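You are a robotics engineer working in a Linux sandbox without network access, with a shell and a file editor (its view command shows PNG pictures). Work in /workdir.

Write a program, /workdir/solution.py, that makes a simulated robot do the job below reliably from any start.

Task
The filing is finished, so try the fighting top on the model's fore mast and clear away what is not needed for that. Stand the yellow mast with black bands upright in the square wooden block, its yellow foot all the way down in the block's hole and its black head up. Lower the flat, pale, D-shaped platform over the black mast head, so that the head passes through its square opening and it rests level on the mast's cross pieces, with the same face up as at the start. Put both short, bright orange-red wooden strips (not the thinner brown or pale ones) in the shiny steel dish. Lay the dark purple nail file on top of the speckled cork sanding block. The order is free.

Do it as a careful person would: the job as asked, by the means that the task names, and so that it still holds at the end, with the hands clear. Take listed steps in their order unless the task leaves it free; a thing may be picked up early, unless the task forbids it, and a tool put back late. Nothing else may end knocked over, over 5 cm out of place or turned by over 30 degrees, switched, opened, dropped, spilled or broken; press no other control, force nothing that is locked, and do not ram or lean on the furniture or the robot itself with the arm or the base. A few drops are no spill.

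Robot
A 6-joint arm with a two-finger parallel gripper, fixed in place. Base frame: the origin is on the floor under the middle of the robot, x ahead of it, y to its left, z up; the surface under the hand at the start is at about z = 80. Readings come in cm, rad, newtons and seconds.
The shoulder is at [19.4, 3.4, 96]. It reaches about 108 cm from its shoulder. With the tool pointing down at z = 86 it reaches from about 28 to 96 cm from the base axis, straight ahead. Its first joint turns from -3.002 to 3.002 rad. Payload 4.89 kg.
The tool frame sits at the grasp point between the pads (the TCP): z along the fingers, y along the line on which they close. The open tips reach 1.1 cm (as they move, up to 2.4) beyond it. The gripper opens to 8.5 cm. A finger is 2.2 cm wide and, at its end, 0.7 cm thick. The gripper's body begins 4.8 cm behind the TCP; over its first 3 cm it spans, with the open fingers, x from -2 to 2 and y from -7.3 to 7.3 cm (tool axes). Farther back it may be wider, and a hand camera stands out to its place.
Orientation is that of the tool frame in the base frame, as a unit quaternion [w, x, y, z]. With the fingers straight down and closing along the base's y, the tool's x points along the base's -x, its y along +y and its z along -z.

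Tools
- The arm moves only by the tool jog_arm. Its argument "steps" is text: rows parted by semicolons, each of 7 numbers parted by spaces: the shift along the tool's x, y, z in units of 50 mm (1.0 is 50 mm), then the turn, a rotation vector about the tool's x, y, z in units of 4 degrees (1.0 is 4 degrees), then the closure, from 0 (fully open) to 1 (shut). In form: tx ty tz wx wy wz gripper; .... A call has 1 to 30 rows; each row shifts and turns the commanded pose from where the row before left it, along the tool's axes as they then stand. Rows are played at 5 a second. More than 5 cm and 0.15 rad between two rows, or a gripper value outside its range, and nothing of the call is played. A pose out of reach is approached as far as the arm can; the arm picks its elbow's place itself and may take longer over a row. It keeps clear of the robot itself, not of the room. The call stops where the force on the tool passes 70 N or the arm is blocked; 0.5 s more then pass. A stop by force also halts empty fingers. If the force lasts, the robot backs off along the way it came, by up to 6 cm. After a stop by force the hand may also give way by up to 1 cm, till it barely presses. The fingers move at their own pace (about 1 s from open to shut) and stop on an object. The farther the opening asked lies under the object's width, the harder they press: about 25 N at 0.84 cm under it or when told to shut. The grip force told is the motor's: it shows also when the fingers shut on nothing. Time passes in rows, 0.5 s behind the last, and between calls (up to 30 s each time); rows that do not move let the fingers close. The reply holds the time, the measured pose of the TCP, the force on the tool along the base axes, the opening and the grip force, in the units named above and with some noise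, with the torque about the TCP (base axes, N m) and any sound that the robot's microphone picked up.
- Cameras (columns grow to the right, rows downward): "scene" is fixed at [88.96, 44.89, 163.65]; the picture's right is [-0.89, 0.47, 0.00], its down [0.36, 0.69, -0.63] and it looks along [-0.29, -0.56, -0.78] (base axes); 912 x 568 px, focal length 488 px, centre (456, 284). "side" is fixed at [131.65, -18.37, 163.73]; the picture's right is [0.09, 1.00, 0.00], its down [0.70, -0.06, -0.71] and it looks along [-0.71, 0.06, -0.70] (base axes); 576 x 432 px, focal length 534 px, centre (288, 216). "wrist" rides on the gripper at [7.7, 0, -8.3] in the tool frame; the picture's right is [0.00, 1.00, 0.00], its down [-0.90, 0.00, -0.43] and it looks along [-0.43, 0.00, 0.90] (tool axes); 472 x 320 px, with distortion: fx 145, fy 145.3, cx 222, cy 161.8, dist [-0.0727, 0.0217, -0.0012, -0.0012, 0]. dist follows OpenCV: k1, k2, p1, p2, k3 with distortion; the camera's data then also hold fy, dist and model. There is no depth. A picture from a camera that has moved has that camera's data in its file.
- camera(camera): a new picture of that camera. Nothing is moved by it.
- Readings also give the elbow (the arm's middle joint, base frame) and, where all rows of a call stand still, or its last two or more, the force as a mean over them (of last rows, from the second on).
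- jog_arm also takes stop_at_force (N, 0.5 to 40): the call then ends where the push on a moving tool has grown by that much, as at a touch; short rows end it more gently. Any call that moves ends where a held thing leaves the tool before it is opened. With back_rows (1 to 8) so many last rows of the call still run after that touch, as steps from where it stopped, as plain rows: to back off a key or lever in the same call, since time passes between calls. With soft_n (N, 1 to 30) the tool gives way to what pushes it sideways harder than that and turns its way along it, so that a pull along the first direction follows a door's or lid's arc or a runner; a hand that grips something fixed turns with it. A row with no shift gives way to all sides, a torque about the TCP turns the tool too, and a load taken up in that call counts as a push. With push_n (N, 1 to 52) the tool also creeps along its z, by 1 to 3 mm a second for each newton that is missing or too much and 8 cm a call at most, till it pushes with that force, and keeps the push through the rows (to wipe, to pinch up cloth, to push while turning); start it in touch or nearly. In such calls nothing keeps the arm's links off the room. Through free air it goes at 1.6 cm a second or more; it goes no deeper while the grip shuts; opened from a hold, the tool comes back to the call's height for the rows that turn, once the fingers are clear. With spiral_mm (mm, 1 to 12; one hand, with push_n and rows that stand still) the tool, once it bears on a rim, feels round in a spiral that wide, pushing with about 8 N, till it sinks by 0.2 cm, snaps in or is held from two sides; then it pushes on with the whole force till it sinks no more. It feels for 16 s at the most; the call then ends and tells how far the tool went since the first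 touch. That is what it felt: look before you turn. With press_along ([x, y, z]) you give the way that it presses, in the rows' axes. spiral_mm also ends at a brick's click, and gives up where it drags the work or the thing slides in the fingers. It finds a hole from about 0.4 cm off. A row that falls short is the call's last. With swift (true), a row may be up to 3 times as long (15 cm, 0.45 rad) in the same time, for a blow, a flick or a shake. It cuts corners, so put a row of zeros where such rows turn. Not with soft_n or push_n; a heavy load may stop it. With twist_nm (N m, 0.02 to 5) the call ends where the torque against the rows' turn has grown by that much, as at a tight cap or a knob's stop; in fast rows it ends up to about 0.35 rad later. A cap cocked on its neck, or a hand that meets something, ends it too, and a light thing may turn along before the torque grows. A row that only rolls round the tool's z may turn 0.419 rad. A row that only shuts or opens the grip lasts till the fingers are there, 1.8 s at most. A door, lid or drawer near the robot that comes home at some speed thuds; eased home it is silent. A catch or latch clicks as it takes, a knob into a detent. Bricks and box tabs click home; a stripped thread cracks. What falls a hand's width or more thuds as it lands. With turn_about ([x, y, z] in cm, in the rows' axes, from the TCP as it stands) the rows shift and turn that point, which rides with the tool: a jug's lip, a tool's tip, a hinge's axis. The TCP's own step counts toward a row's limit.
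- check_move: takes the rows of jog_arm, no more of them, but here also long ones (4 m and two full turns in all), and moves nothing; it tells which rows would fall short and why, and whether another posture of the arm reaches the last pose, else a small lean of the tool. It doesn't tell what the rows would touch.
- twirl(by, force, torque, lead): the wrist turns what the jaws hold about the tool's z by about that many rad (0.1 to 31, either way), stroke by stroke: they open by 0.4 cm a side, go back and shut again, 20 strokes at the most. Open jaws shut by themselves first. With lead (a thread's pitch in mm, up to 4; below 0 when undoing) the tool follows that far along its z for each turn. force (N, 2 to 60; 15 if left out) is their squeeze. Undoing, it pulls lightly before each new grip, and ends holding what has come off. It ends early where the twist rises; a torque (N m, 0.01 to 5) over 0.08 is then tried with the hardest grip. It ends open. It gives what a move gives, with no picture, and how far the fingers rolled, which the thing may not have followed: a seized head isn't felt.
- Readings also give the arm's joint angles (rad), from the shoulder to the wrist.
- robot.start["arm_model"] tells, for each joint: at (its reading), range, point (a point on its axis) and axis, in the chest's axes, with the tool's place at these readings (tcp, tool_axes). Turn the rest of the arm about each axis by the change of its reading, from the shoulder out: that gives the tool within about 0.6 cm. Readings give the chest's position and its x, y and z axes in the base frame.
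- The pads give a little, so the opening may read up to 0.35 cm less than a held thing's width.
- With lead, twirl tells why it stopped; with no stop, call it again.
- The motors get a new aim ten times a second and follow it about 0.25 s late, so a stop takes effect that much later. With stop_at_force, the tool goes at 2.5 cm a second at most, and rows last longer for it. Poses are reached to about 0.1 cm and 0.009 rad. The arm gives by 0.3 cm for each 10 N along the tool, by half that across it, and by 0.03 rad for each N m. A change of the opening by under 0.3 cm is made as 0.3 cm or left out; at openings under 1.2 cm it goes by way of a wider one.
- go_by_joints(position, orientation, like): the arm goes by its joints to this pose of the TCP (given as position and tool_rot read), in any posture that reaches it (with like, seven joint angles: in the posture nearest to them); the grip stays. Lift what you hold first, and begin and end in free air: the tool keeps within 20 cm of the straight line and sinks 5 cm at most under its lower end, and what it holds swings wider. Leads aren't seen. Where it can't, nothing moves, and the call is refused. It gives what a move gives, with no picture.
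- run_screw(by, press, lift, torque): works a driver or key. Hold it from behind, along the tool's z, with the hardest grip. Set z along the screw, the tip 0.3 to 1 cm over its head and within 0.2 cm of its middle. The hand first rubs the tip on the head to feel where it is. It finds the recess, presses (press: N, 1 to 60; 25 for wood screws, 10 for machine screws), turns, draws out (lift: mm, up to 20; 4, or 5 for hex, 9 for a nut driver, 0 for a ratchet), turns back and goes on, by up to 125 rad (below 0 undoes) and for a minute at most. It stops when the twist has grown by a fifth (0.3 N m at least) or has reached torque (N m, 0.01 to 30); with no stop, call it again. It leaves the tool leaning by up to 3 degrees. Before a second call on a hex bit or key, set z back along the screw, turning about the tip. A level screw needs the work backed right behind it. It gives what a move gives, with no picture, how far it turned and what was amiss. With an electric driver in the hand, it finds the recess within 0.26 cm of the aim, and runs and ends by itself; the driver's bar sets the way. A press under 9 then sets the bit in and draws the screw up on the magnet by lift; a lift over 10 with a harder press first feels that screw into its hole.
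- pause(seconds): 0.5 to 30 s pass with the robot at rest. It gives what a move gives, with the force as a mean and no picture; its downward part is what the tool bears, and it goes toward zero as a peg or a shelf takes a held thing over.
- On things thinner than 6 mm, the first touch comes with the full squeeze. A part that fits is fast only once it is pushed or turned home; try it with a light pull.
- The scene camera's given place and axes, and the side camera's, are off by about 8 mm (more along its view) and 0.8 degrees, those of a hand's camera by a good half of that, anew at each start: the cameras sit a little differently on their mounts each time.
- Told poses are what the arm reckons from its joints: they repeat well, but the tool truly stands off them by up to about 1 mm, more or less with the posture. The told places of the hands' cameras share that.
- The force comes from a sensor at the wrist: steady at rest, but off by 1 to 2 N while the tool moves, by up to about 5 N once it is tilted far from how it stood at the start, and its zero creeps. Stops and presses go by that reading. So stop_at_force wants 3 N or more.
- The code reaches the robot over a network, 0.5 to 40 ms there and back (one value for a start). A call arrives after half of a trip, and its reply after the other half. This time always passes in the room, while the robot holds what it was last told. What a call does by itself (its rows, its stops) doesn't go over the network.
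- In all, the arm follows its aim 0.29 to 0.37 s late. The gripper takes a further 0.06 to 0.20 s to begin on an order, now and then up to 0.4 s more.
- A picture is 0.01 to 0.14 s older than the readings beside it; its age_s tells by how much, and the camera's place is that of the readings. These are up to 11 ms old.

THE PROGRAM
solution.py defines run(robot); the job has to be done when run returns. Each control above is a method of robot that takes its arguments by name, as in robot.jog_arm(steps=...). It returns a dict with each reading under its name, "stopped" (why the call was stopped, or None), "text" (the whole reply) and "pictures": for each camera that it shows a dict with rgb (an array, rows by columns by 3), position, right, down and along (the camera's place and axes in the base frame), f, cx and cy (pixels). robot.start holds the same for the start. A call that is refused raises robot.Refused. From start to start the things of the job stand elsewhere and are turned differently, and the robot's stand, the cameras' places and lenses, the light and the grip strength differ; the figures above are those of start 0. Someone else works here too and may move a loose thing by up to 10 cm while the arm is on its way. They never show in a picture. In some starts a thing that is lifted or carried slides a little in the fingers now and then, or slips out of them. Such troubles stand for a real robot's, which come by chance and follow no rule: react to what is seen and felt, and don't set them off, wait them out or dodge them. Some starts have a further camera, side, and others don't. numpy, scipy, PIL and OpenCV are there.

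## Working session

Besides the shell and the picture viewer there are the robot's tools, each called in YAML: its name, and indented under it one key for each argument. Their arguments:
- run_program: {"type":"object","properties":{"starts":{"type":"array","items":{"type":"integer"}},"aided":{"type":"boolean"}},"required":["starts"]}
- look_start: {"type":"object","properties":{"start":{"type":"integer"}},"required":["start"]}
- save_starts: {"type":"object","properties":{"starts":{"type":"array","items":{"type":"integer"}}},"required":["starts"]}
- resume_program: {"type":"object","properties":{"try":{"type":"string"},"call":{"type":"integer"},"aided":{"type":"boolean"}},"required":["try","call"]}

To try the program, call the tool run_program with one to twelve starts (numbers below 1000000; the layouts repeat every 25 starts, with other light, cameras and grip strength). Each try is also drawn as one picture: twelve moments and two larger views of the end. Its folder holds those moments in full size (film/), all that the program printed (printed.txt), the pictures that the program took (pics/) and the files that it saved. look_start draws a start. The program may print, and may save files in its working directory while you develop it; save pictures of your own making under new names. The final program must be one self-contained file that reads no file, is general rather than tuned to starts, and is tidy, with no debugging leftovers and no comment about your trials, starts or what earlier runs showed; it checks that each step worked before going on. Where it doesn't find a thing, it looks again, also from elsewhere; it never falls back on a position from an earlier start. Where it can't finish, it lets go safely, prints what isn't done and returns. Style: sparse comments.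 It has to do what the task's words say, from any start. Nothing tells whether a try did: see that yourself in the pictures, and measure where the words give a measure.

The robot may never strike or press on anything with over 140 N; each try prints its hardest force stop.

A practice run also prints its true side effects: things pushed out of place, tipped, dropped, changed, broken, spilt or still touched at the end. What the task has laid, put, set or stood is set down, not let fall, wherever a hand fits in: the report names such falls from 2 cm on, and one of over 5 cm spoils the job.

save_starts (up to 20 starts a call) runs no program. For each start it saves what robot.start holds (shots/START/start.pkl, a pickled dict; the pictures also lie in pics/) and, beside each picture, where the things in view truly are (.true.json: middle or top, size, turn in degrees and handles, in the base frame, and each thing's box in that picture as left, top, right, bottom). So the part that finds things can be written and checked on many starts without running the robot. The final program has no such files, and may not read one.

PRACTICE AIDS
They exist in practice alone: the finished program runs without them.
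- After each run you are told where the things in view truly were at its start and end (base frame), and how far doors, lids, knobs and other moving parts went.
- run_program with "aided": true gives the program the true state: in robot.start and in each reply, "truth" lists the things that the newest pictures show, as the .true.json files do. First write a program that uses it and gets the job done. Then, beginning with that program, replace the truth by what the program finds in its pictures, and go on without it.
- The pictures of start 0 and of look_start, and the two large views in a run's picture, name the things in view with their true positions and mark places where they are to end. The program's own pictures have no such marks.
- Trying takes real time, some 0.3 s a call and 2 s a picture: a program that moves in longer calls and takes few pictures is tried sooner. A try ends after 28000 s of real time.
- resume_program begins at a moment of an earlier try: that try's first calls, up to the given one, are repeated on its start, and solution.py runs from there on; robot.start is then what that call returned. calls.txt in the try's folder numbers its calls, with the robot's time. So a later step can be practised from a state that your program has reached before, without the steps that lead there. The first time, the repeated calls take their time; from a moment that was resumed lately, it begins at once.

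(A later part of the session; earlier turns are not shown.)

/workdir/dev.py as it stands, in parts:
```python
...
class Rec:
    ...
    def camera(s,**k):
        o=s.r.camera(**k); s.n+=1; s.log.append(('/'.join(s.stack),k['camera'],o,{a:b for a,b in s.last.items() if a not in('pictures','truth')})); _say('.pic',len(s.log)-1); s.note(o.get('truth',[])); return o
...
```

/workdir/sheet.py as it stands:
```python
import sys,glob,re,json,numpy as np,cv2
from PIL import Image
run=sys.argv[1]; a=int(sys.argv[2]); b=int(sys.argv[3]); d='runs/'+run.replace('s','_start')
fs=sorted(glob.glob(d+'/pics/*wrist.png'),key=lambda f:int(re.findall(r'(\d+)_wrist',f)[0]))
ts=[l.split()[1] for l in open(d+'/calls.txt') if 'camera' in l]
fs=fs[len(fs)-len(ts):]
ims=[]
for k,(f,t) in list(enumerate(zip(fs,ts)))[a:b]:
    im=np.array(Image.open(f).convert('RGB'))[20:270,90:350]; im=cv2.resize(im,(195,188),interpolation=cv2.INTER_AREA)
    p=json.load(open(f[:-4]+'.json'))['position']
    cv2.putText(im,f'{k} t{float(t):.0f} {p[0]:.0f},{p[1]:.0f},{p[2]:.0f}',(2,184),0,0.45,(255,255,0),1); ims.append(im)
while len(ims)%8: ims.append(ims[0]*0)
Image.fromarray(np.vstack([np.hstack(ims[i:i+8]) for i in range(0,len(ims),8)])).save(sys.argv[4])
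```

View /workdir/v/a.png

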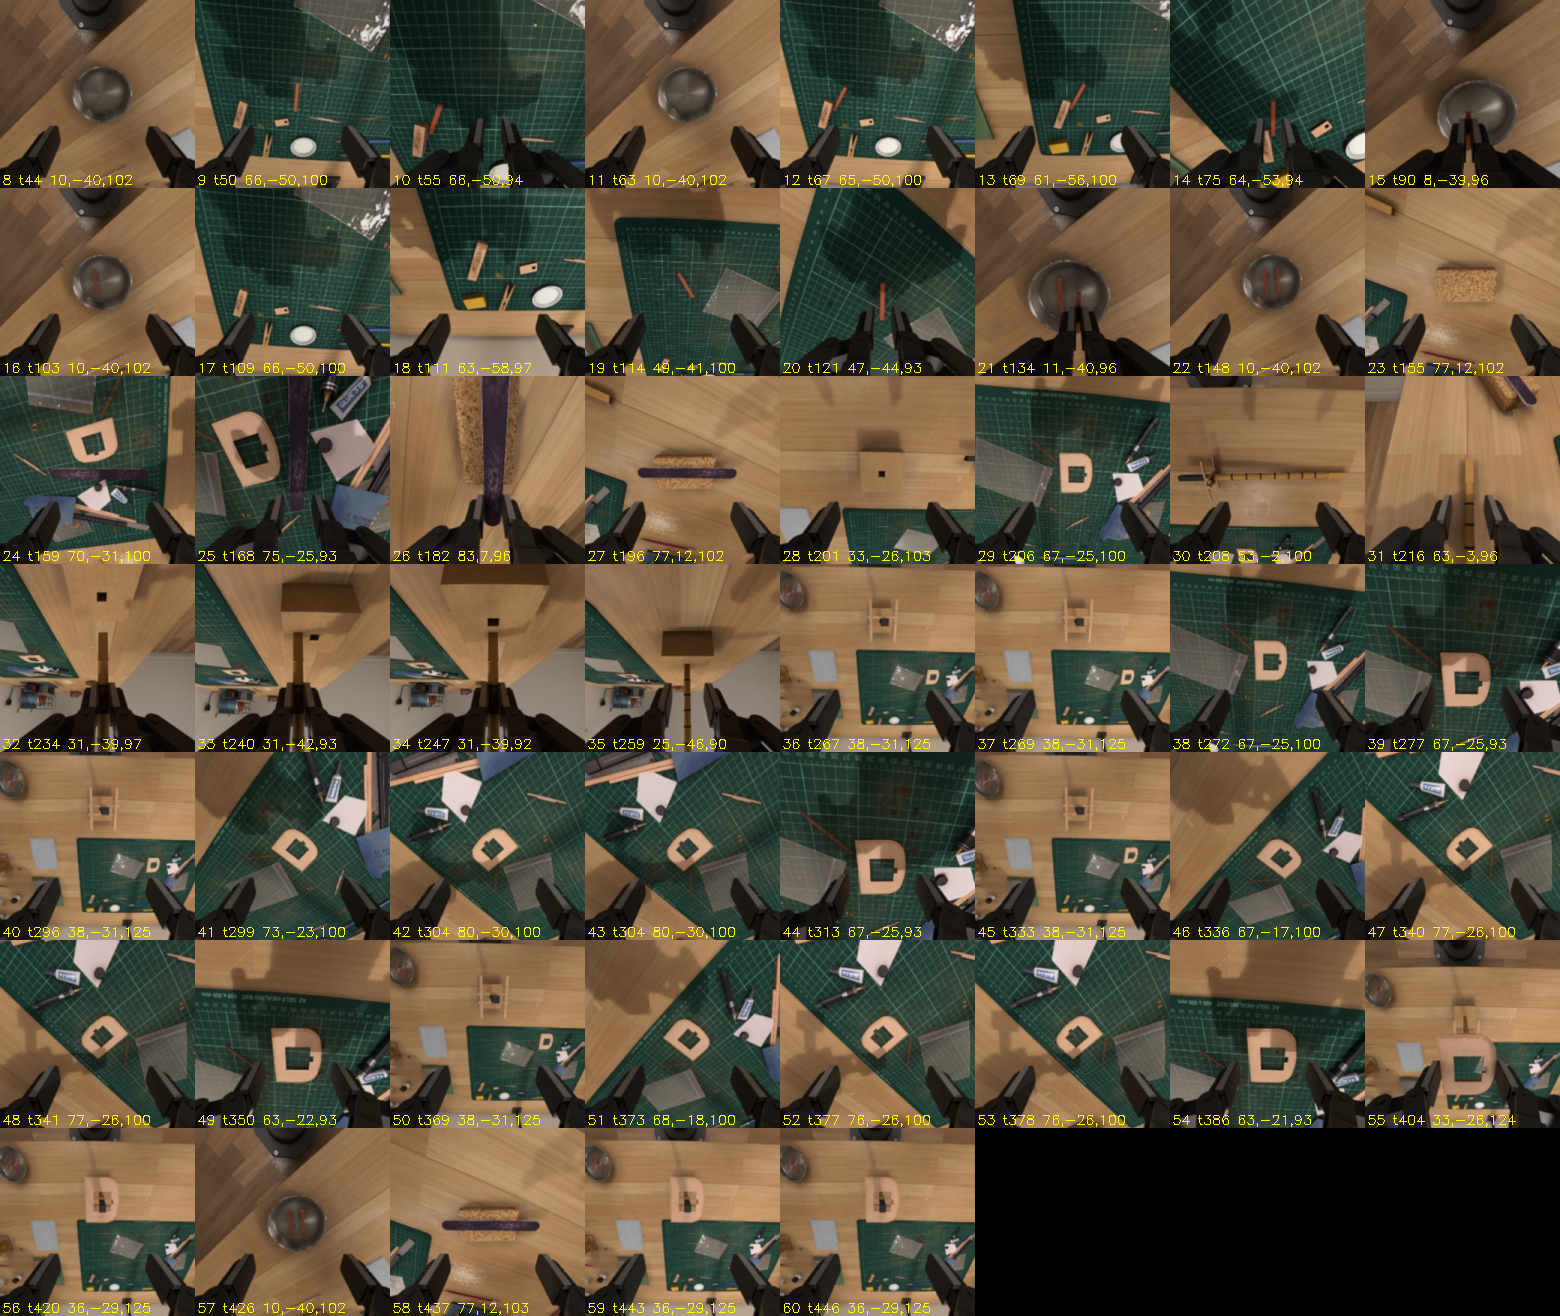

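View /workdir/v/b.png

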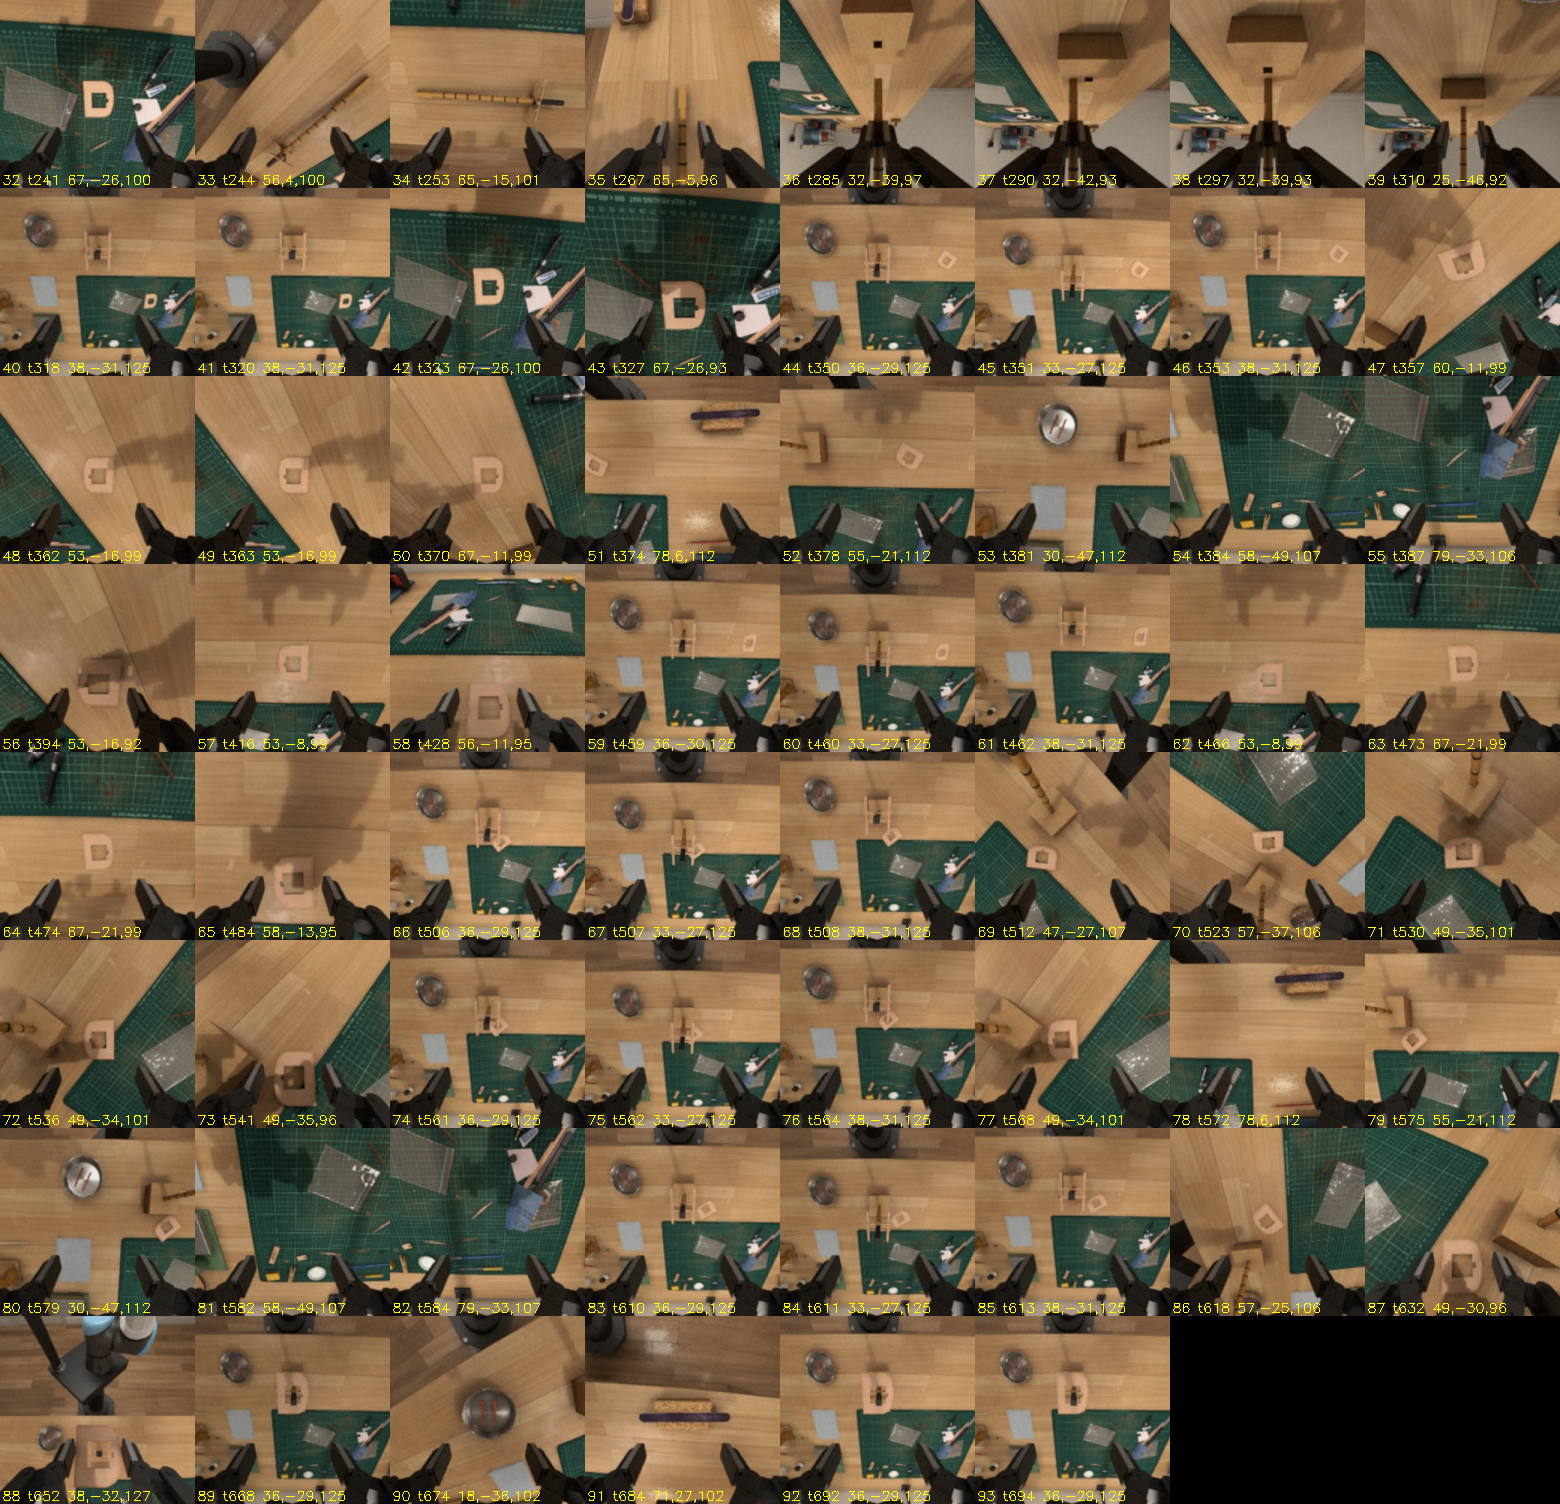

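run_program:
  starts: [20,21,22,23,24]

```text
start 20: the program ran to its end; ended at 381 s after 209 calls; force stops 0; side effects: none; picture: runs/036_start20/film.png
truly, at the start (base frame, cm): fore mast middle [54.6, -4.8, 81.8], turned 45.0 degrees; mast block socket top [35.4, -28.3, 80.8], turned -135.0 degrees; fighting top middle [69.1, -27.1, 80.5], turned -131.0 degrees; mast crosstrees top [47.9, -11.5, 82.6], turned 45.0 degrees; notched trestletree middle [52.2, -45.3, 80.5], turned -105.0 degrees; parts dish top [13.1, -40.1, 81.0], turned -65.0 degrees; notched trestletree middle [89.1, -35.4, 80.5], turned 175.0 degrees; nail file middle [72.9, -23.5, 80.5], turned -57.0 degrees; sanding block middle [79.5, 7.0, 81.5], turned -84.0 degrees; pin vice middle [71.6, -16.3, 81.0], turned -67.0 degrees; glue tube middle [74.6, -17.1, 80.7], turned 174.0 degrees; marker cap middle [80.0, -12.6, 80.7], turned 111.0 degrees; walnut batten middle [62.1, -28.5, 80.4], turned -174.0 degrees; steel rule middle [80.0, -13.5, 80.3], turned 106.0 degrees; black bottle cap middle [75.3, -22.2, 80.7], turned -135.0 degrees; paper scrap middle [77.3, -21.0, 80.4], its own corners [[76.4, -18.4, 80.3], [73.3, -22.0, 80.3], [79.3, -24.5, 80.4], [80.2, -20.9, 80.6]], 100% lying open
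truly, at the end (base frame, cm): fore mast middle [35.3, -28.3, 95.5], turned -135.0 degrees; mast block socket top [35.3, -28.3, 80.8], turned -135.0 degrees; fighting top middle [35.4, -28.3, 105.2], turned -135.0 degrees; mast crosstrees top [35.3, -28.3, 105.0], turned -135.0 degrees; notched trestletree middle [14.2, -39.9, 81.1], turned -80.0 degrees; parts dish top [13.1, -40.1, 81.0], turned -65.0 degrees; notched trestletree middle [11.8, -40.2, 81.1], turned 100.0 degrees; nail file middle [79.6, 6.5, 83.2], turned -82.0 degrees; sanding block middle [79.5, 7.0, 81.5], turned -84.0 degrees; mast holding block middle [35.3, -28.3, 82.1], turned -135.0 degrees; drill switch middle [41.3, -70.0, 97.7], turned to -12.0 degrees (shut -12.0, open 12.0); walnut batten middle [62.1, -28.5, 80.4], turned -174.0 degrees; empty zip bag middle [62.0, -36.5, 80.4], its own corners [[65.8, -29.6, 80.4], [53.6, -35.3, 80.4], [57.5, -43.7, 80.4], [69.7, -37.9, 80.4]], 100% lying open; steel parts dish middle [13.1, -40.1, 81.5], turned -65.0 degrees
truly, parts that move: drill switch turns from -12 (shut) to 12 (open) degrees: -12 at the start, -12 to -12 on the way, -12 at the end; drill quill slides from 0 (shut) to 30 (open) mm: -0 at the start, -0 to -0 on the way, -0 at the end; drill feed lever turns from 0 (shut) to 60 (open) degrees: -0 at the start, -0 to -0 on the way, -0 at the end; drill chuck turns from 0 (shut) to 360 (open) degrees: 0 at the start, 0 to 0 on the way, 0 at the end; serving bobbin slides from 0 (shut) to 130 (open) mm: 0 at the start, 0 to 0 on the way, 0 at the end
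Done.

start 21: the program ran to its end; ended at 333 s after 192 calls; force stops 0; side effects: none; picture: runs/036_start21/film.png
truly, at the start (base frame, cm): fore mast middle [65.2, -8.3, 81.8], turned 45.0 degrees; mast block socket top [46.0, -31.8, 80.8], turned -135.0 degrees; fighting top middle [83.7, -44.7, 80.5], turned -132.0 degrees; mast crosstrees top [58.5, -15.0, 82.6], turned 45.0 degrees; notched trestletree middle [61.3, -56.3, 80.5], turned -51.0 degrees; parts dish top [25.4, -44.3, 81.0], turned 144.0 degrees; notched trestletree middle [64.7, -35.4, 80.5], turned -156.0 degrees; nail file middle [83.5, -27.0, 80.5], turned -57.0 degrees; sanding block middle [74.0, 10.3, 81.5], turned -24.0 degrees; mast holding block middle [46.0, -31.8, 82.1], turned -135.0 degrees; steel parts dish middle [25.4, -44.3, 81.5], turned 144.0 degrees; walnut batten middle [72.7, -32.1, 80.4], turned -174.0 degrees; empty zip bag middle [72.6, -40.0, 80.4], its own corners [[76.4, -33.1, 80.4], [64.2, -38.8, 80.4], [68.1, -47.2, 80.4], [80.3, -41.5, 80.4]], 100% lying open; cotton rag middle [41.9, -62.8, 80.1], its own corners [[40.3, -53.6, 80.1], [40.3, -53.8, 80.3], [50.7, -64.6, 80.2], [50.8, -64.4, 80.1]], 52% lying open; drill switch middle [51.9, -73.5, 97.7], turned to -12.0 degrees (shut -12.0, open 12.0)
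truly, at the end (base frame, cm): fore mast middle [46.0, -31.8, 95.5], turned -135.0 degrees; mast block socket top [46.0, -31.8, 80.8], turned -135.0 degrees; fighting top middle [45.7, -31.6, 105.2], turned -135.0 degrees; mast crosstrees top [46.0, -31.8, 105.0], turned -135.0 degrees; notched trestletree middle [26.6, -43.4, 81.1], turned -70.0 degrees; parts dish top [25.4, -44.3, 81.0], turned 144.0 degrees; notched trestletree middle [24.3, -44.6, 81.1], turned 110.0 degrees; nail file middle [74.0, 10.3, 83.2], turned -24.0 degrees; sanding block middle [74.0, 10.2, 81.5], turned -24.0 degrees; mast holding block middle [46.0, -31.8, 82.1], turned -135.0 degrees; walnut batten middle [72.7, -32.1, 80.4], turned -174.0 degrees; empty zip bag middle [72.6, -40.0, 80.4], its own corners [[76.4, -33.1, 80.4], [64.2, -38.8, 80.4], [68.1, -47.2, 80.4], [80.3, -41.5, 80.4]], 100% lying open; drill switch middle [51.9, -73.5, 97.7], turned to -12.0 degrees (shut -12.0, open 12.0); steel parts dish middle [25.4, -44.3, 81.5], turned 144.0 degrees
truly, parts that move: drill switch turns from -12 (shut) to 12 (open) degrees: -12 at the start, -12 to -12 on the way, -12 at the end; drill quill slides from 0 (shut) to 30 (open) mm: -0 at the start, -0 to -0 on the way, -0 at the end; drill feed lever turns from 0 (shut) to 60 (open) degrees: -0 at the start, -0 to -0 on the way, -0 at the end; drill chuck turns from 0 (shut) to 360 (open) degrees: 0 at the start, 0 to 0 on the way, 0 at the end; serving bobbin slides from 0 (shut) to 130 (open) mm: 0 at the start, 0 to 0 on the way, 0 at the end; serving lay shaft turns from 0 (shut) to 360 (open) degrees: -0 at the start, -0 to -0 on the way, -0 at the end
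Done.

start 22: the program ran to its end; ended at 311 s after 175 calls; force stops 0; side effects: none; picture: runs/036_start22/film.png
truly, at the start (base frame, cm): fore mast middle [58.1, -1.3, 81.8], turned 45.0 degrees; mast block socket top [38.9, -24.7, 80.8], turned -135.0 degrees; fighting top middle [72.7, -23.5, 80.5], turned -131.0 degrees; mast crosstrees top [51.4, -7.9, 82.6], turned 45.0 degrees; notched trestletree middle [51.3, -37.7, 80.5], turned -98.0 degrees; parts dish top [27.9, -41.4, 81.0], turned 150.0 degrees; notched trestletree middle [75.0, -44.7, 80.5], turned -127.0 degrees; nail file middle [76.4, -20.0, 80.5], turned -57.0 degrees; sanding block middle [70.9, 19.5, 81.5], turned -166.0 degrees; mast holding block middle [38.9, -24.7, 82.1], turned -135.0 degrees; steel parts dish middle [27.9, -41.4, 81.5], turned 150.0 degrees; walnut batten middle [65.7, -25.0, 80.4], turned -174.0 degrees; empty zip bag middle [65.5, -32.9, 80.4], its own corners [[69.3, -26.0, 80.4], [57.1, -31.8, 80.4], [61.1, -40.1, 80.4], [73.2, -34.4, 80.4]], 100% lying open; cotton rag middle [34.8, -55.7, 80.1], its own corners [[33.3, -46.5, 80.1], [33.2, -46.7, 80.3], [43.6, -57.5, 80.2], [43.7, -57.3, 80.1]], 52% lying open; drill switch middle [44.8, -66.5, 97.7], turned to -12.0 degrees (shut -12.0, open 12.0)
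truly, at the end (base frame, cm): fore mast middle [38.9, -24.8, 95.5], turned -135.0 degrees; mast block socket top [38.9, -24.7, 80.8], turned -135.0 degrees; fighting top middle [38.8, -24.7, 105.2], turned -135.0 degrees; mast crosstrees top [38.9, -24.8, 105.0], turned -135.0 degrees; notched trestletree middle [26.8, -41.9, 81.1], turned -60.0 degrees; parts dish top [27.9, -41.4, 81.0], turned 150.0 degrees; notched trestletree middle [28.7, -40.5, 81.1], turned 120.0 degrees; nail file middle [71.3, 19.5, 83.2], turned 15.0 degrees; sanding block middle [70.9, 19.5, 81.5], turned -166.0 degrees; mast holding block middle [38.9, -24.7, 82.1], turned -135.0 degrees; steel parts dish middle [27.9, -41.4, 81.5], turned 150.0 degrees; walnut batten middle [65.7, -25.0, 80.4], turned -174.0 degrees; empty zip bag middle [65.5, -32.9, 80.4], its own corners [[69.3, -26.0, 80.4], [57.1, -31.8, 80.4], [61.1, -40.1, 80.4], [73.2, -34.4, 80.4]], 100% lying open; drill switch middle [44.8, -66.5, 97.7], turned to -12.0 degrees (shut -12.0, open 12.0)
truly, parts that move: drill switch turns from -12 (shut) to 12 (open) degrees: -12 at the start, -12 to -12 on the way, -12 at the end; drill quill slides from 0 (shut) to 30 (open) mm: -0 at the start, -0 to -0 on the way, -0 at the end; drill chuck turns from 0 (shut) to 360 (open) degrees: 0 at the start, 0 to 0 on the way, 0 at the end; drill feed lever turns from 0 (shut) to 60 (open) degrees: -0 at the start, -0 to -0 on the way, -0 at the end
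Done.

start 23: the program ran to its end; ended at 332 s after 188 calls; force stops 0; side effects: none; picture: runs/036_start23/film.png
truly, at the start (base frame, cm): fore mast middle [61.7, -4.8, 81.8], turned 45.0 degrees; mast block socket top [42.4, -28.3, 80.8], turned -135.0 degrees; fighting top middle [76.2, -27.1, 80.5], turned -131.0 degrees; mast crosstrees top [55.0, -11.5, 82.6], turned 45.0 degrees; notched trestletree middle [53.9, -49.9, 80.5], turned 58.0 degrees; parts dish top [27.3, -42.8, 81.0], turned -48.0 degrees; notched trestletree middle [68.3, -49.3, 80.5], turned 45.0 degrees; nail file middle [80.0, -23.5, 80.5], turned -57.0 degrees; sanding block middle [73.0, 14.9, 81.5], turned -59.0 degrees; mast holding block middle [42.4, -28.3, 82.1], turned -135.0 degrees; steel parts dish middle [27.3, -42.8, 81.5], turned -48.0 degrees; walnut batten middle [69.2, -28.5, 80.4], turned -174.0 degrees; empty zip bag middle [69.1, -36.5, 80.4], its own corners [[72.8, -29.6, 80.4], [60.7, -35.3, 80.4], [64.6, -43.7, 80.4], [76.8, -37.9, 80.4]], 100% lying open
truly, at the end (base frame, cm): fore mast middle [42.4, -28.3, 95.5], turned -135.0 degrees; mast block socket top [42.4, -28.3, 80.8], turned -135.0 degrees; fighting top middle [42.3, -28.3, 105.2], turned -135.0 degrees; mast crosstrees top [42.4, -28.3, 105.0], turned -135.0 degrees; notched trestletree middle [26.3, -43.1, 81.1], turned 120.0 degrees; parts dish top [27.3, -42.8, 81.0], turned -48.0 degrees; notched trestletree middle [28.4, -42.0, 81.1], turned -60.0 degrees; nail file middle [73.2, 14.9, 83.2], turned -60.0 degrees; sanding block middle [73.0, 14.9, 81.5], turned -59.0 degrees; mast holding block middle [42.4, -28.3, 82.1], turned -135.0 degrees; steel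 parts dish middle [27.3, -42.8, 81.5], turned -48.0 degrees; walnut batten middle [69.2, -28.5, 80.4], turned -174.0 degrees; empty zip bag middle [69.1, -36.5, 80.4], its own corners [[72.8, -29.6, 80.4], [60.7, -35.3, 80.4], [64.6, -43.7, 80.4], [76.8, -37.9, 80.4]], 100% lying open; drill switch middle [48.4, -70.0, 97.7], turned to -12.0 degrees (shut -12.0, open 12.0)
truly, parts that move: drill switch turns from -12 (shut) to 12 (open) degrees: -12 at the start, -12 to -12 on the way, -12 at the end; drill quill slides from 0 (shut) to 30 (open) mm: -0 at the start, -0 to -0 on the way, -0 at the end; drill feed lever turns from 0 (shut) to 60 (open) degrees: -0 at the start, -0 to -0 on the way, -0 at the end; drill chuck turns from 0 (shut) to 360 (open) degrees: 0 at the start, 0 to 0 on the way, 0 at the end; sander switch turns from -12 (shut) to 12 (open) degrees: -12 at the start, -12 to -12 on the way, -12 at the end; sanding disc turns from 0 (shut) to 360 (open) degrees: 0 at the start, 0 to 0 on the way, 0 at the end
Done.

start 24: the program ran to its end; ended at 470 s after 275 calls; force stops 0; side effects: none; picture: runs/036_start24/film.png
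truly, at the start (base frame, cm): fore mast middle [58.1, -1.3, 81.8], turned 45.0 degrees; mast block socket top [38.9, -24.7, 80.8], turned -135.0 degrees; fighting top middle [72.7, -23.5, 80.5], turned -131.0 degrees; mast crosstrees top [51.4, -7.9, 82.6], turned 45.0 degrees; notched trestletree middle [81.9, -37.6, 80.5], turned 26.0 degrees; parts dish top [18.5, -45.0, 81.0], turned -58.0 degrees; notched trestletree middle [89.0, -32.8, 80.5], turned 97.0 degrees; nail file middle [76.4, -20.0, 80.5], turned -57.0 degrees; sanding block middle [72.8, 9.1, 81.5], turned -52.0 degrees; drill switch middle [44.8, -66.5, 97.7], turned to -12.0 degrees (shut -12.0, open 12.0); mast holding block middle [38.9, -24.7, 82.1], turned -135.0 degrees; cotton rag middle [34.8, -55.7, 80.1], its own corners [[33.3, -46.5, 80.1], [33.2, -46.7, 80.3], [43.6, -57.5, 80.2], [43.7, -57.3, 80.1]], 52% lying open; steel parts dish middle [18.5, -45.0, 81.5], turned -58.0 degrees; drill feed lever middle [41.9, -72.6, 102.1], turned to -0.0 degrees (shut 0.0, open 60.0); drill quill middle [46.0, -70.0, 95.1], slid to -0.0 (shut 0.0, open 3.0); drill chuck middle [46.0, -70.0, 89.9], turned to 0.0 degrees (shut 0.0, open 360.0)
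truly, at the end (base frame, cm): fore mast middle [38.9, -24.7, 95.5], turned -134.0 degrees; mast block socket top [38.9, -24.7, 80.8], turned -135.0 degrees; fighting top middle [38.5, -24.6, 105.2], turned -135.0 degrees; mast crosstrees top [38.9, -24.7, 105.0], turned -134.0 degrees; notched trestletree middle [17.5, -45.6, 81.1], turned -70.0 degrees; parts dish top [18.5, -45.0, 81.0], turned -58.0 degrees; notched trestletree middle [19.5, -44.5, 81.1], turned 110.0 degrees; nail file middle [72.5, 9.0, 83.2], turned -52.0 degrees; sanding block middle [72.8, 9.1, 81.5], turned -52.0 degrees; mast holding block middle [38.9, -24.7, 82.1], turned -135.0 degrees; walnut batten middle [65.7, -25.0, 80.4], turned -174.0 degrees; empty zip bag middle [65.5, -32.9, 80.4], its own corners [[69.3, -26.0, 80.4], [57.1, -31.8, 80.4], [61.1, -40.1, 80.4], [73.2, -34.4, 80.4]], 100% lying open; drill switch middle [44.8, -66.5, 97.7], turned to -12.0 degrees (shut -12.0, open 12.0)
truly, parts that move: drill switch turns from -12 (shut) to 12 (open) degrees: -12 at the start, -12 to -12 on the way, -12 at the end; drill feed lever turns from 0 (shut) to 60 (open) degrees: -0 at the start, -0 to -0 on the way, -0 at the end; drill quill slides from 0 (shut) to 30 (open) mm: -0 at the start, -0 to -0 on the way, -0 at the end; drill chuck turns from 0 (shut) to 360 (open) degrees: 0 at the start, 0 to 0 on the way, 0 at the end; serving bobbin slides from 0 (shut) to 130 (open) mm: 0 at the start, 0 to 0 on the way, 0 at the end; serving lay shaft turns from 0 (shut) to 360 (open) degrees: -0 at the start, -0 to -0 on the way, -0 at the end
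Done.
```

```bash
cd /workdir && cp solution.py final_keep.py && md5sum solution.py runs/035_start15/solution.py runs/036_start24/solution.py && for r in 035_start15 035_start16 035_start17 035_start18 035_start19 036_start20 036_start21 036_start22 036_start23 036_start24; do echo $r $(tail -1 runs/$r/calls.txt) pics $(grep -c camera runs/$r/calls.txt); done
python3 sheet.py 036s24 8 72 v/a.png; python3 sheet.py 036s20 8 56 v/b.png
cat > solution.py <<'E'
def run(robot):
    reply = robot.camera(camera="scene")
    seen = {}
    for t in robot.start.get("truth", []) + reply.get("truth", []) + robot.camera(camera="wrist").get("truth", []):
        if t["name"] in ("fighting top", "fore mast", "nail file"):
            seen[t["name"]] = {k: t.get(k) for k in ("centre", "yaw", "tilt")}
    print(seen)
E
```

```text
555b634fcd4973318bfb0c57be76dcce  solution.py
555b634fcd4973318bfb0c57be76dcce  runs/035_start15/solution.py
555b634fcd4973318bfb0c57be76dcce  runs/036_start24/solution.py
035_start15 171 302.7 s camera pics 41
035_start16 212 362.1 s camera pics 45
035_start17 251 446.0 s camera pics 61
035_start18 192 337.8 s camera pics 44
035_start19 386 694.3 s camera pics 94
036_start20 209 381.4 s camera pics 52
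036_start21 192 332.7 s camera pics 43
036_start22 175 311.4 s camera pics 43
036_start23 188 331.9 s camera pics 49
036_start24 275 470.4 s camera pics 52
```

View /workdir/v/a.png

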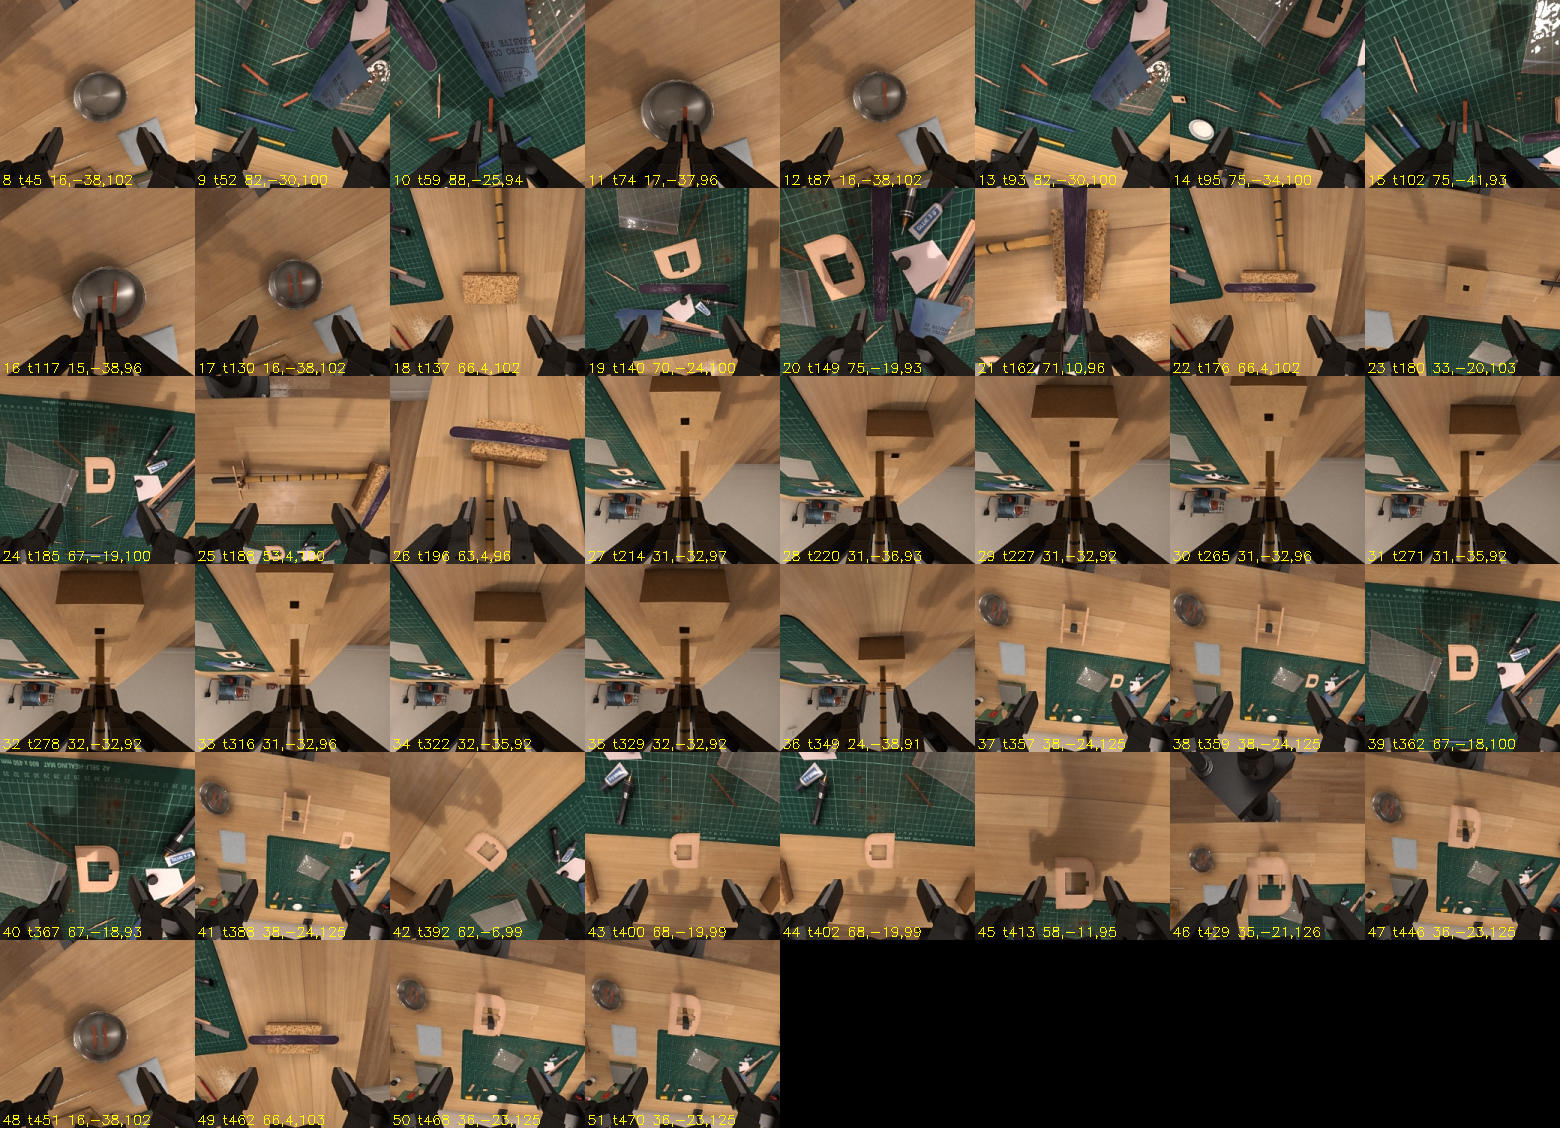

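View /workdir/v/b.png

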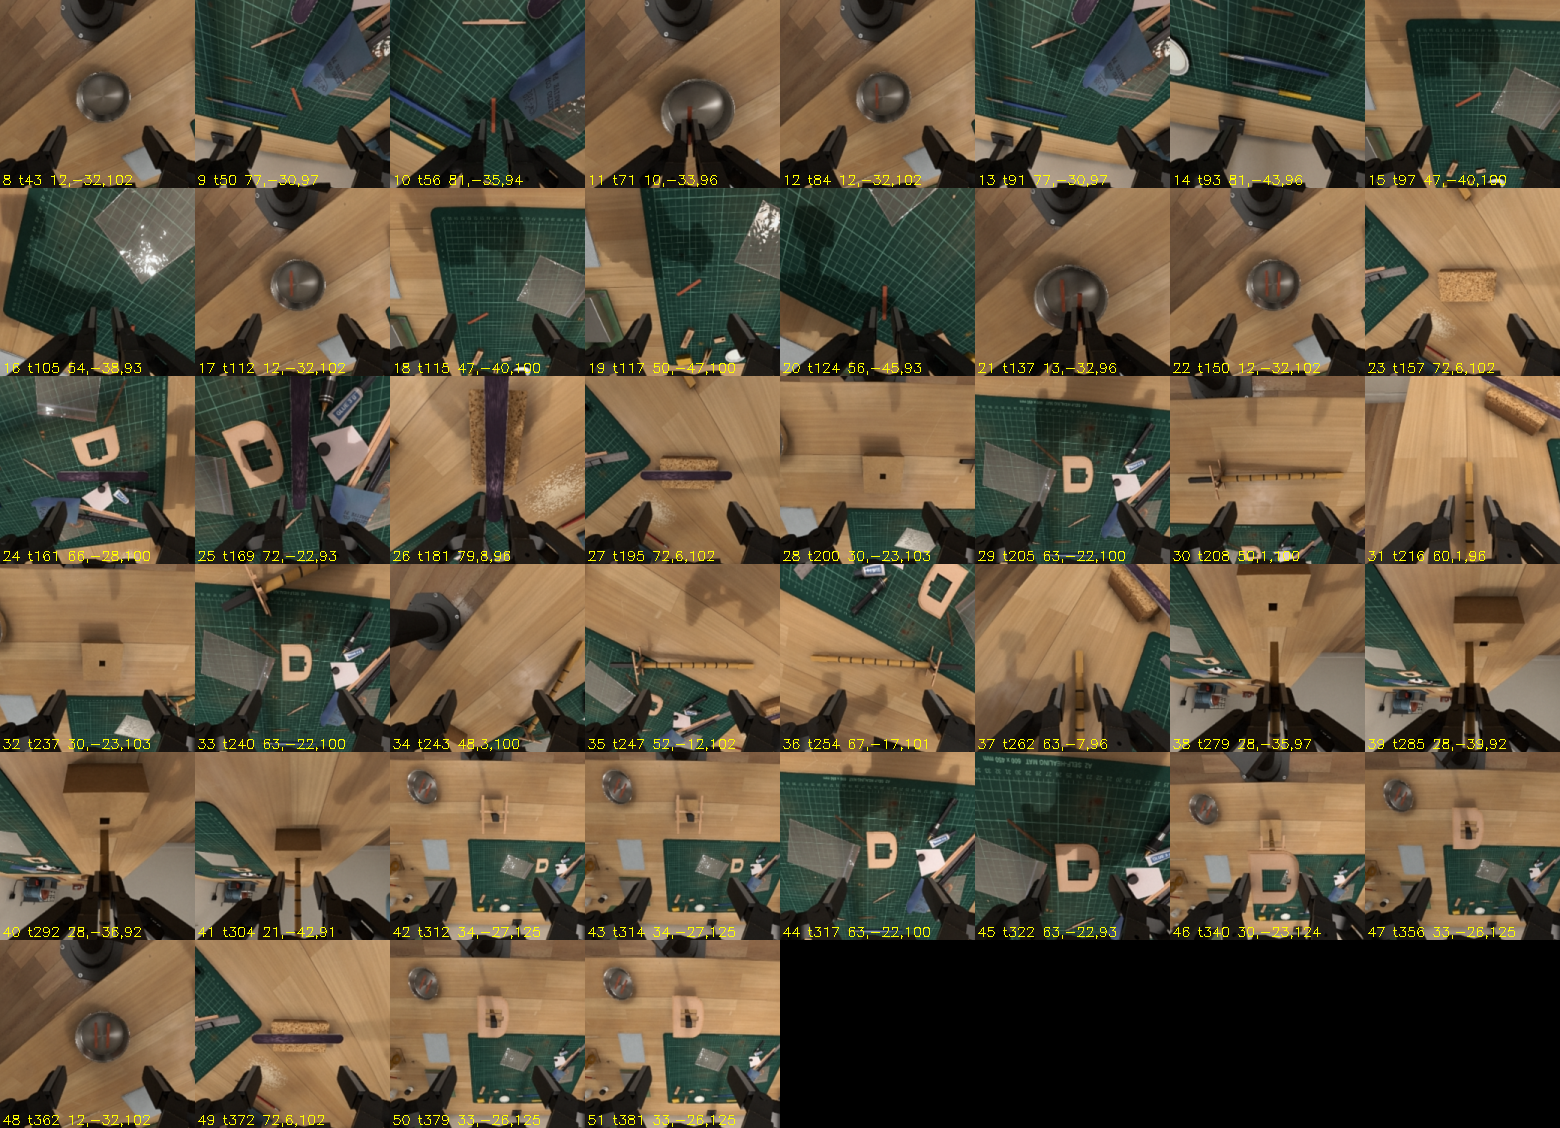

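resume_program:
  try: "035_start17"
  call: 251
  aided: true

```text
start 17: the program ran to its end; ended at 446 s after 2 calls; force stops 0; side effects: none; picture: runs/037_start17/film.png
truly, at the start (base frame, cm): fore mast middle [58.1, -8.3, 81.8], turned 45.0 degrees; mast block socket top [38.9, -31.8, 80.8], turned -135.0 degrees; fighting top middle [72.7, -30.6, 80.5], turned -131.0 degrees; mast crosstrees top [51.4, -15.0, 82.6], turned 45.0 degrees; notched trestletree middle [54.8, -46.0, 80.5], turned -13.0 degrees; parts dish top [10.9, -47.4, 81.0], turned 11.0 degrees; notched trestletree middle [71.6, -55.4, 80.5], turned -44.0 degrees; nail file middle [76.4, -27.1, 80.5], turned -57.0 degrees; sanding block middle [84.2, 8.4, 81.5], turned -112.0 degrees; drill switch middle [44.8, -73.5, 97.7], turned to -12.0 degrees (shut -12.0, open 12.0); cotton rag middle [34.8, -62.8, 80.1], its own corners [[33.3, -53.6, 80.1], [33.2, -53.8, 80.3], [43.6, -64.6, 80.2], [43.7, -64.4, 80.1]], 52% lying open; drill feed lever middle [41.9, -79.7, 102.1], turned to -0.0 degrees (shut 0.0, open 60.0); drill quill middle [46.0, -77.1, 95.1], slid to -0.0 (shut 0.0, open 3.0); drill chuck middle [46.0, -77.1, 89.9], turned to 0.0 degrees (shut 0.0, open 360.0); steel parts dish middle [10.9, -47.4, 81.5], turned 11.0 degrees; mast holding block middle [38.9, -31.8, 82.1], turned -135.0 degrees
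truly, at the end (base frame, cm): fore mast middle [38.9, -31.8, 95.5], turned -134.0 degrees; fighting top middle [38.8, -31.7, 105.2], turned -135.0 degrees; mast crosstrees top [38.9, -31.8, 105.0], turned -134.0 degrees; notched trestletree middle [12.1, -47.2, 81.1], turned -80.0 degrees; parts dish top [10.9, -47.4, 81.0], turned 11.0 degrees; notched trestletree middle [9.6, -47.5, 81.1], turned -80.0 degrees; nail file middle [84.0, 9.0, 83.2], turned 67.0 degrees; sanding block middle [84.2, 8.4, 81.5], turned -112.0 degrees; mast holding block middle [38.9, -31.8, 82.1], turned -135.0 degrees; drill switch middle [44.8, -73.5, 97.7], turned to -12.0 degrees (shut -12.0, open 12.0); walnut batten middle [65.7, -32.1, 80.4], turned -174.0 degrees; empty zip bag middle [65.5, -40.0, 80.4], its own corners [[69.3, -33.1, 80.4], [57.1, -38.9, 80.4], [61.1, -47.2, 80.4], [73.2, -41.5, 80.4]], 100% lying open
truly, parts that move: drill switch turns from -12 (shut) to 12 (open) degrees: -12 at the start, -12 to -12 on the way, -12 at the end; drill feed lever turns from 0 (shut) to 60 (open) degrees: -0 at the start, -0 to -0 on the way, -0 at the end; drill quill slides from 0 (shut) to 30 (open) mm: -0 at the start, -0 to -0 on the way, -0 at the end; drill chuck turns from 0 (shut) to 360 (open) degrees: 0 at the start, 0 to 0 on the way, 0 at the end; serving bobbin slides from 0 (shut) to 130 (open) mm: 0 at the start, 0 to 0 on the way, 0 at the end; serving lay shaft turns from 0 (shut) to 360 (open) degrees: -0 at the start, -0 to -0 on the way, -0 at the end; serving crank turns from 0 (shut) to 360 (open) degrees: -0 at the start, -0 to -0 on the way, -0 at the end; vice knob turns from 0 (shut) to 2160 (open) degrees: 0 at the start, 0 to 0 on the way,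 0 at the end
{'fore mast': {'centre': [38.9, -31.8, 95.5], 'yaw': -134.0, 'tilt': 0}, 'fighting top': {'centre': [38.8, -31.7, 105.2], 'yaw': -135.0, 'tilt': 0}, 'nail file': {'centre': [84.0, 9.0, 83.2], 'yaw': 67.0, 'tilt': 0}}
```

resume_program:
  try: "035_start19"
  call: 386
  aided: true

```text
start 19: the program ran to its end; ended at 694 s after 2 calls; force stops 0; side effects: none; picture: runs/038_start19/film.png
truly, at the start (base frame, cm): fore mast middle [58.1, -8.3, 81.8], turned 45.0 degrees; mast block socket top [38.9, -31.8, 80.8], turned -135.0 degrees; fighting top middle [72.7, -30.6, 80.5], turned -131.0 degrees; mast crosstrees top [51.4, -15.0, 82.6], turned 45.0 degrees; notched trestletree middle [59.9, -54.5, 80.5], turned 78.0 degrees; parts dish top [20.2, -43.1, 81.0], turned 50.0 degrees; notched trestletree middle [73.5, -47.9, 80.5], turned -77.0 degrees; nail file middle [76.4, -27.0, 80.5], turned -57.0 degrees; sanding block middle [77.0, 21.9, 81.5], turned 50.0 degrees; mast holding block middle [38.9, -31.8, 82.1], turned -135.0 degrees; steel parts dish middle [20.2, -43.1, 81.5], turned 50.0 degrees; cotton rag middle [34.8, -62.8, 80.1], its own corners [[33.3, -53.6, 80.1], [33.2, -53.8, 80.3], [43.6, -64.6, 80.2], [43.7, -64.4, 80.1]], 52% lying open; drill switch middle [44.8, -73.5, 97.7], turned to -12.0 degrees (shut -12.0, open 12.0); empty zip bag middle [65.5, -40.0, 80.4], its own corners [[69.3, -33.1, 80.4], [57.1, -38.8, 80.4], [61.1, -47.2, 80.4], [73.2, -41.5, 80.4]], 100% lying open; walnut batten middle [65.7, -32.1, 80.4], turned -174.0 degrees; drill quill middle [46.0, -77.1, 95.1], slid to -0.0 (shut 0.0, open 3.0)
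truly, at the end (base frame, cm): fore mast middle [38.9, -31.8, 95.5], turned -135.0 degrees; mast block socket top [38.9, -31.8, 80.8], turned -135.0 degrees; fighting top middle [38.7, -31.8, 105.2], turned -135.0 degrees; mast crosstrees top [38.9, -31.8, 105.0], turned -135.0 degrees; notched trestletree middle [21.3, -42.9, 81.1], turned 110.0 degrees; parts dish top [20.2, -43.1, 81.0], turned 50.0 degrees; notched trestletree middle [19.0, -43.7, 81.1], turned -70.0 degrees; nail file middle [77.1, 22.1, 83.2], turned 50.0 degrees; sanding block middle [77.0, 21.9, 81.5], turned 50.0 degrees; mast holding block middle [38.9, -31.8, 82.1], turned -135.0 degrees; steel parts dish middle [20.2, -43.1, 81.5], turned 50.0 degrees; drill switch middle [44.8, -73.5, 97.7], turned to -12.0 degrees (shut -12.0, open 12.0); walnut batten middle [65.7, -32.1, 80.4], turned -174.0 degrees; empty zip bag middle [65.5, -40.1, 80.4], its own corners [[69.3, -33.2, 80.4], [57.1, -38.9, 80.4], [61.1, -47.3, 80.4], [73.3, -41.5, 80.4]], 100% lying open
truly, parts that move: drill switch turns from -12 (shut) to 12 (open) degrees: -12 at the start, -12 to -12 on the way, -12 at the end; drill quill slides from 0 (shut) to 30 (open) mm: -0 at the start, -0 to -0 on the way, -0 at the end; drill feed lever turns from 0 (shut) to 60 (open) degrees: -0 at the start, -0 to -0 on the way, -0 at the end; drill chuck turns from 0 (shut) to 360 (open) degrees: 0 at the start, 0 to 0 on the way, 0 at the end; serving bobbin slides from 0 (shut) to 130 (open) mm: 0 at the start, 0 to 0 on the way, 0 at the end; vice jaw slides from 0 (shut) to 18 (open) mm: 0 at the start, 0 to 0 on the way, 0 at the end
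{'fore mast': {'centre': [38.9, -31.8, 95.5], 'yaw': -135.0, 'tilt': 0}, 'fighting top': {'centre': [38.7, -31.8, 105.2], 'yaw': -135.0, 'tilt': 0}, 'nail file': {'centre': [77.1, 22.1, 83.2], 'yaw': 50.0, 'tilt': 0}}
```

resume_program:
  try: "036_start24"
  call: 275
  aided: true

```text
start 24: the program ran to its end; ended at 471 s after 2 calls; force stops 0; side effects: none; picture: runs/039_start24/film.png
truly, at the start (base frame, cm): fore mast middle [58.1, -1.3, 81.8], turned 45.0 degrees; mast block socket top [38.9, -24.7, 80.8], turned -135.0 degrees; fighting top middle [72.7, -23.5, 80.5], turned -131.0 degrees; mast crosstrees top [51.4, -7.9, 82.6], turned 45.0 degrees; notched trestletree middle [81.9, -37.6, 80.5], turned 26.0 degrees; parts dish top [18.5, -45.0, 81.0], turned -58.0 degrees; notched trestletree middle [89.0, -32.8, 80.5], turned 97.0 degrees; nail file middle [76.4, -20.0, 80.5], turned -57.0 degrees; sanding block middle [72.8, 9.1, 81.5], turned -52.0 degrees; drill switch middle [44.8, -66.5, 97.7], turned to -12.0 degrees (shut -12.0, open 12.0); mast holding block middle [38.9, -24.7, 82.1], turned -135.0 degrees; cotton rag middle [34.8, -55.7, 80.1], its own corners [[33.3, -46.5, 80.1], [33.2, -46.7, 80.3], [43.6, -57.5, 80.2], [43.7, -57.3, 80.1]], 52% lying open; steel parts dish middle [18.5, -45.0, 81.5], turned -58.0 degrees; drill feed lever middle [41.9, -72.6, 102.1], turned to -0.0 degrees (shut 0.0, open 60.0); drill quill middle [46.0, -70.0, 95.1], slid to -0.0 (shut 0.0, open 3.0); drill chuck middle [46.0, -70.0, 89.9], turned to 0.0 degrees (shut 0.0, open 360.0)
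truly, at the end (base frame, cm): fore mast middle [38.9, -24.7, 95.5], turned -134.0 degrees; mast block socket top [38.9, -24.7, 80.8], turned -135.0 degrees; fighting top middle [38.5, -24.6, 105.2], turned -135.0 degrees; mast crosstrees top [38.9, -24.7, 105.0], turned -134.0 degrees; notched trestletree middle [17.5, -45.6, 81.1], turned -70.0 degrees; parts dish top [18.5, -45.0, 81.0], turned -58.0 degrees; notched trestletree middle [19.5, -44.5, 81.1], turned 110.0 degrees; nail file middle [72.5, 9.0, 83.2], turned -52.0 degrees; sanding block middle [72.8, 9.1, 81.5], turned -52.0 degrees; mast holding block middle [38.9, -24.7, 82.1], turned -135.0 degrees; walnut batten middle [65.7, -25.0, 80.4], turned -174.0 degrees; empty zip bag middle [65.5, -32.9, 80.4], its own corners [[69.3, -26.0, 80.4], [57.1, -31.8, 80.4], [61.1, -40.1, 80.4], [73.2, -34.4, 80.4]], 100% lying open; drill switch middle [44.8, -66.5, 97.7], turned to -12.0 degrees (shut -12.0, open 12.0)
truly, parts that move: drill switch turns from -12 (shut) to 12 (open) degrees: -12 at the start, -12 to -12 on the way, -12 at the end; drill feed lever turns from 0 (shut) to 60 (open) degrees: -0 at the start, -0 to -0 on the way, -0 at the end; drill quill slides from 0 (shut) to 30 (open) mm: -0 at the start, -0 to -0 on the way, -0 at the end; drill chuck turns from 0 (shut) to 360 (open) degrees: 0 at the start, 0 to 0 on the way, 0 at the end; serving bobbin slides from 0 (shut) to 130 (open) mm: 0 at the start, 0 to 0 on the way, 0 at the end; serving lay shaft turns from 0 (shut) to 360 (open) degrees: -0 at the start, -0 to -0 on the way, -0 at the end
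{'fore mast': {'centre': [38.9, -24.7, 95.5], 'yaw': -134.0, 'tilt': 0}, 'fighting top': {'centre': [38.5, -24.6, 105.2], 'yaw': -135.0, 'tilt': 0}, 'nail file': {'centre': [72.5, 9.0, 83.2], 'yaw': -52.0, 'tilt': 0}}
```

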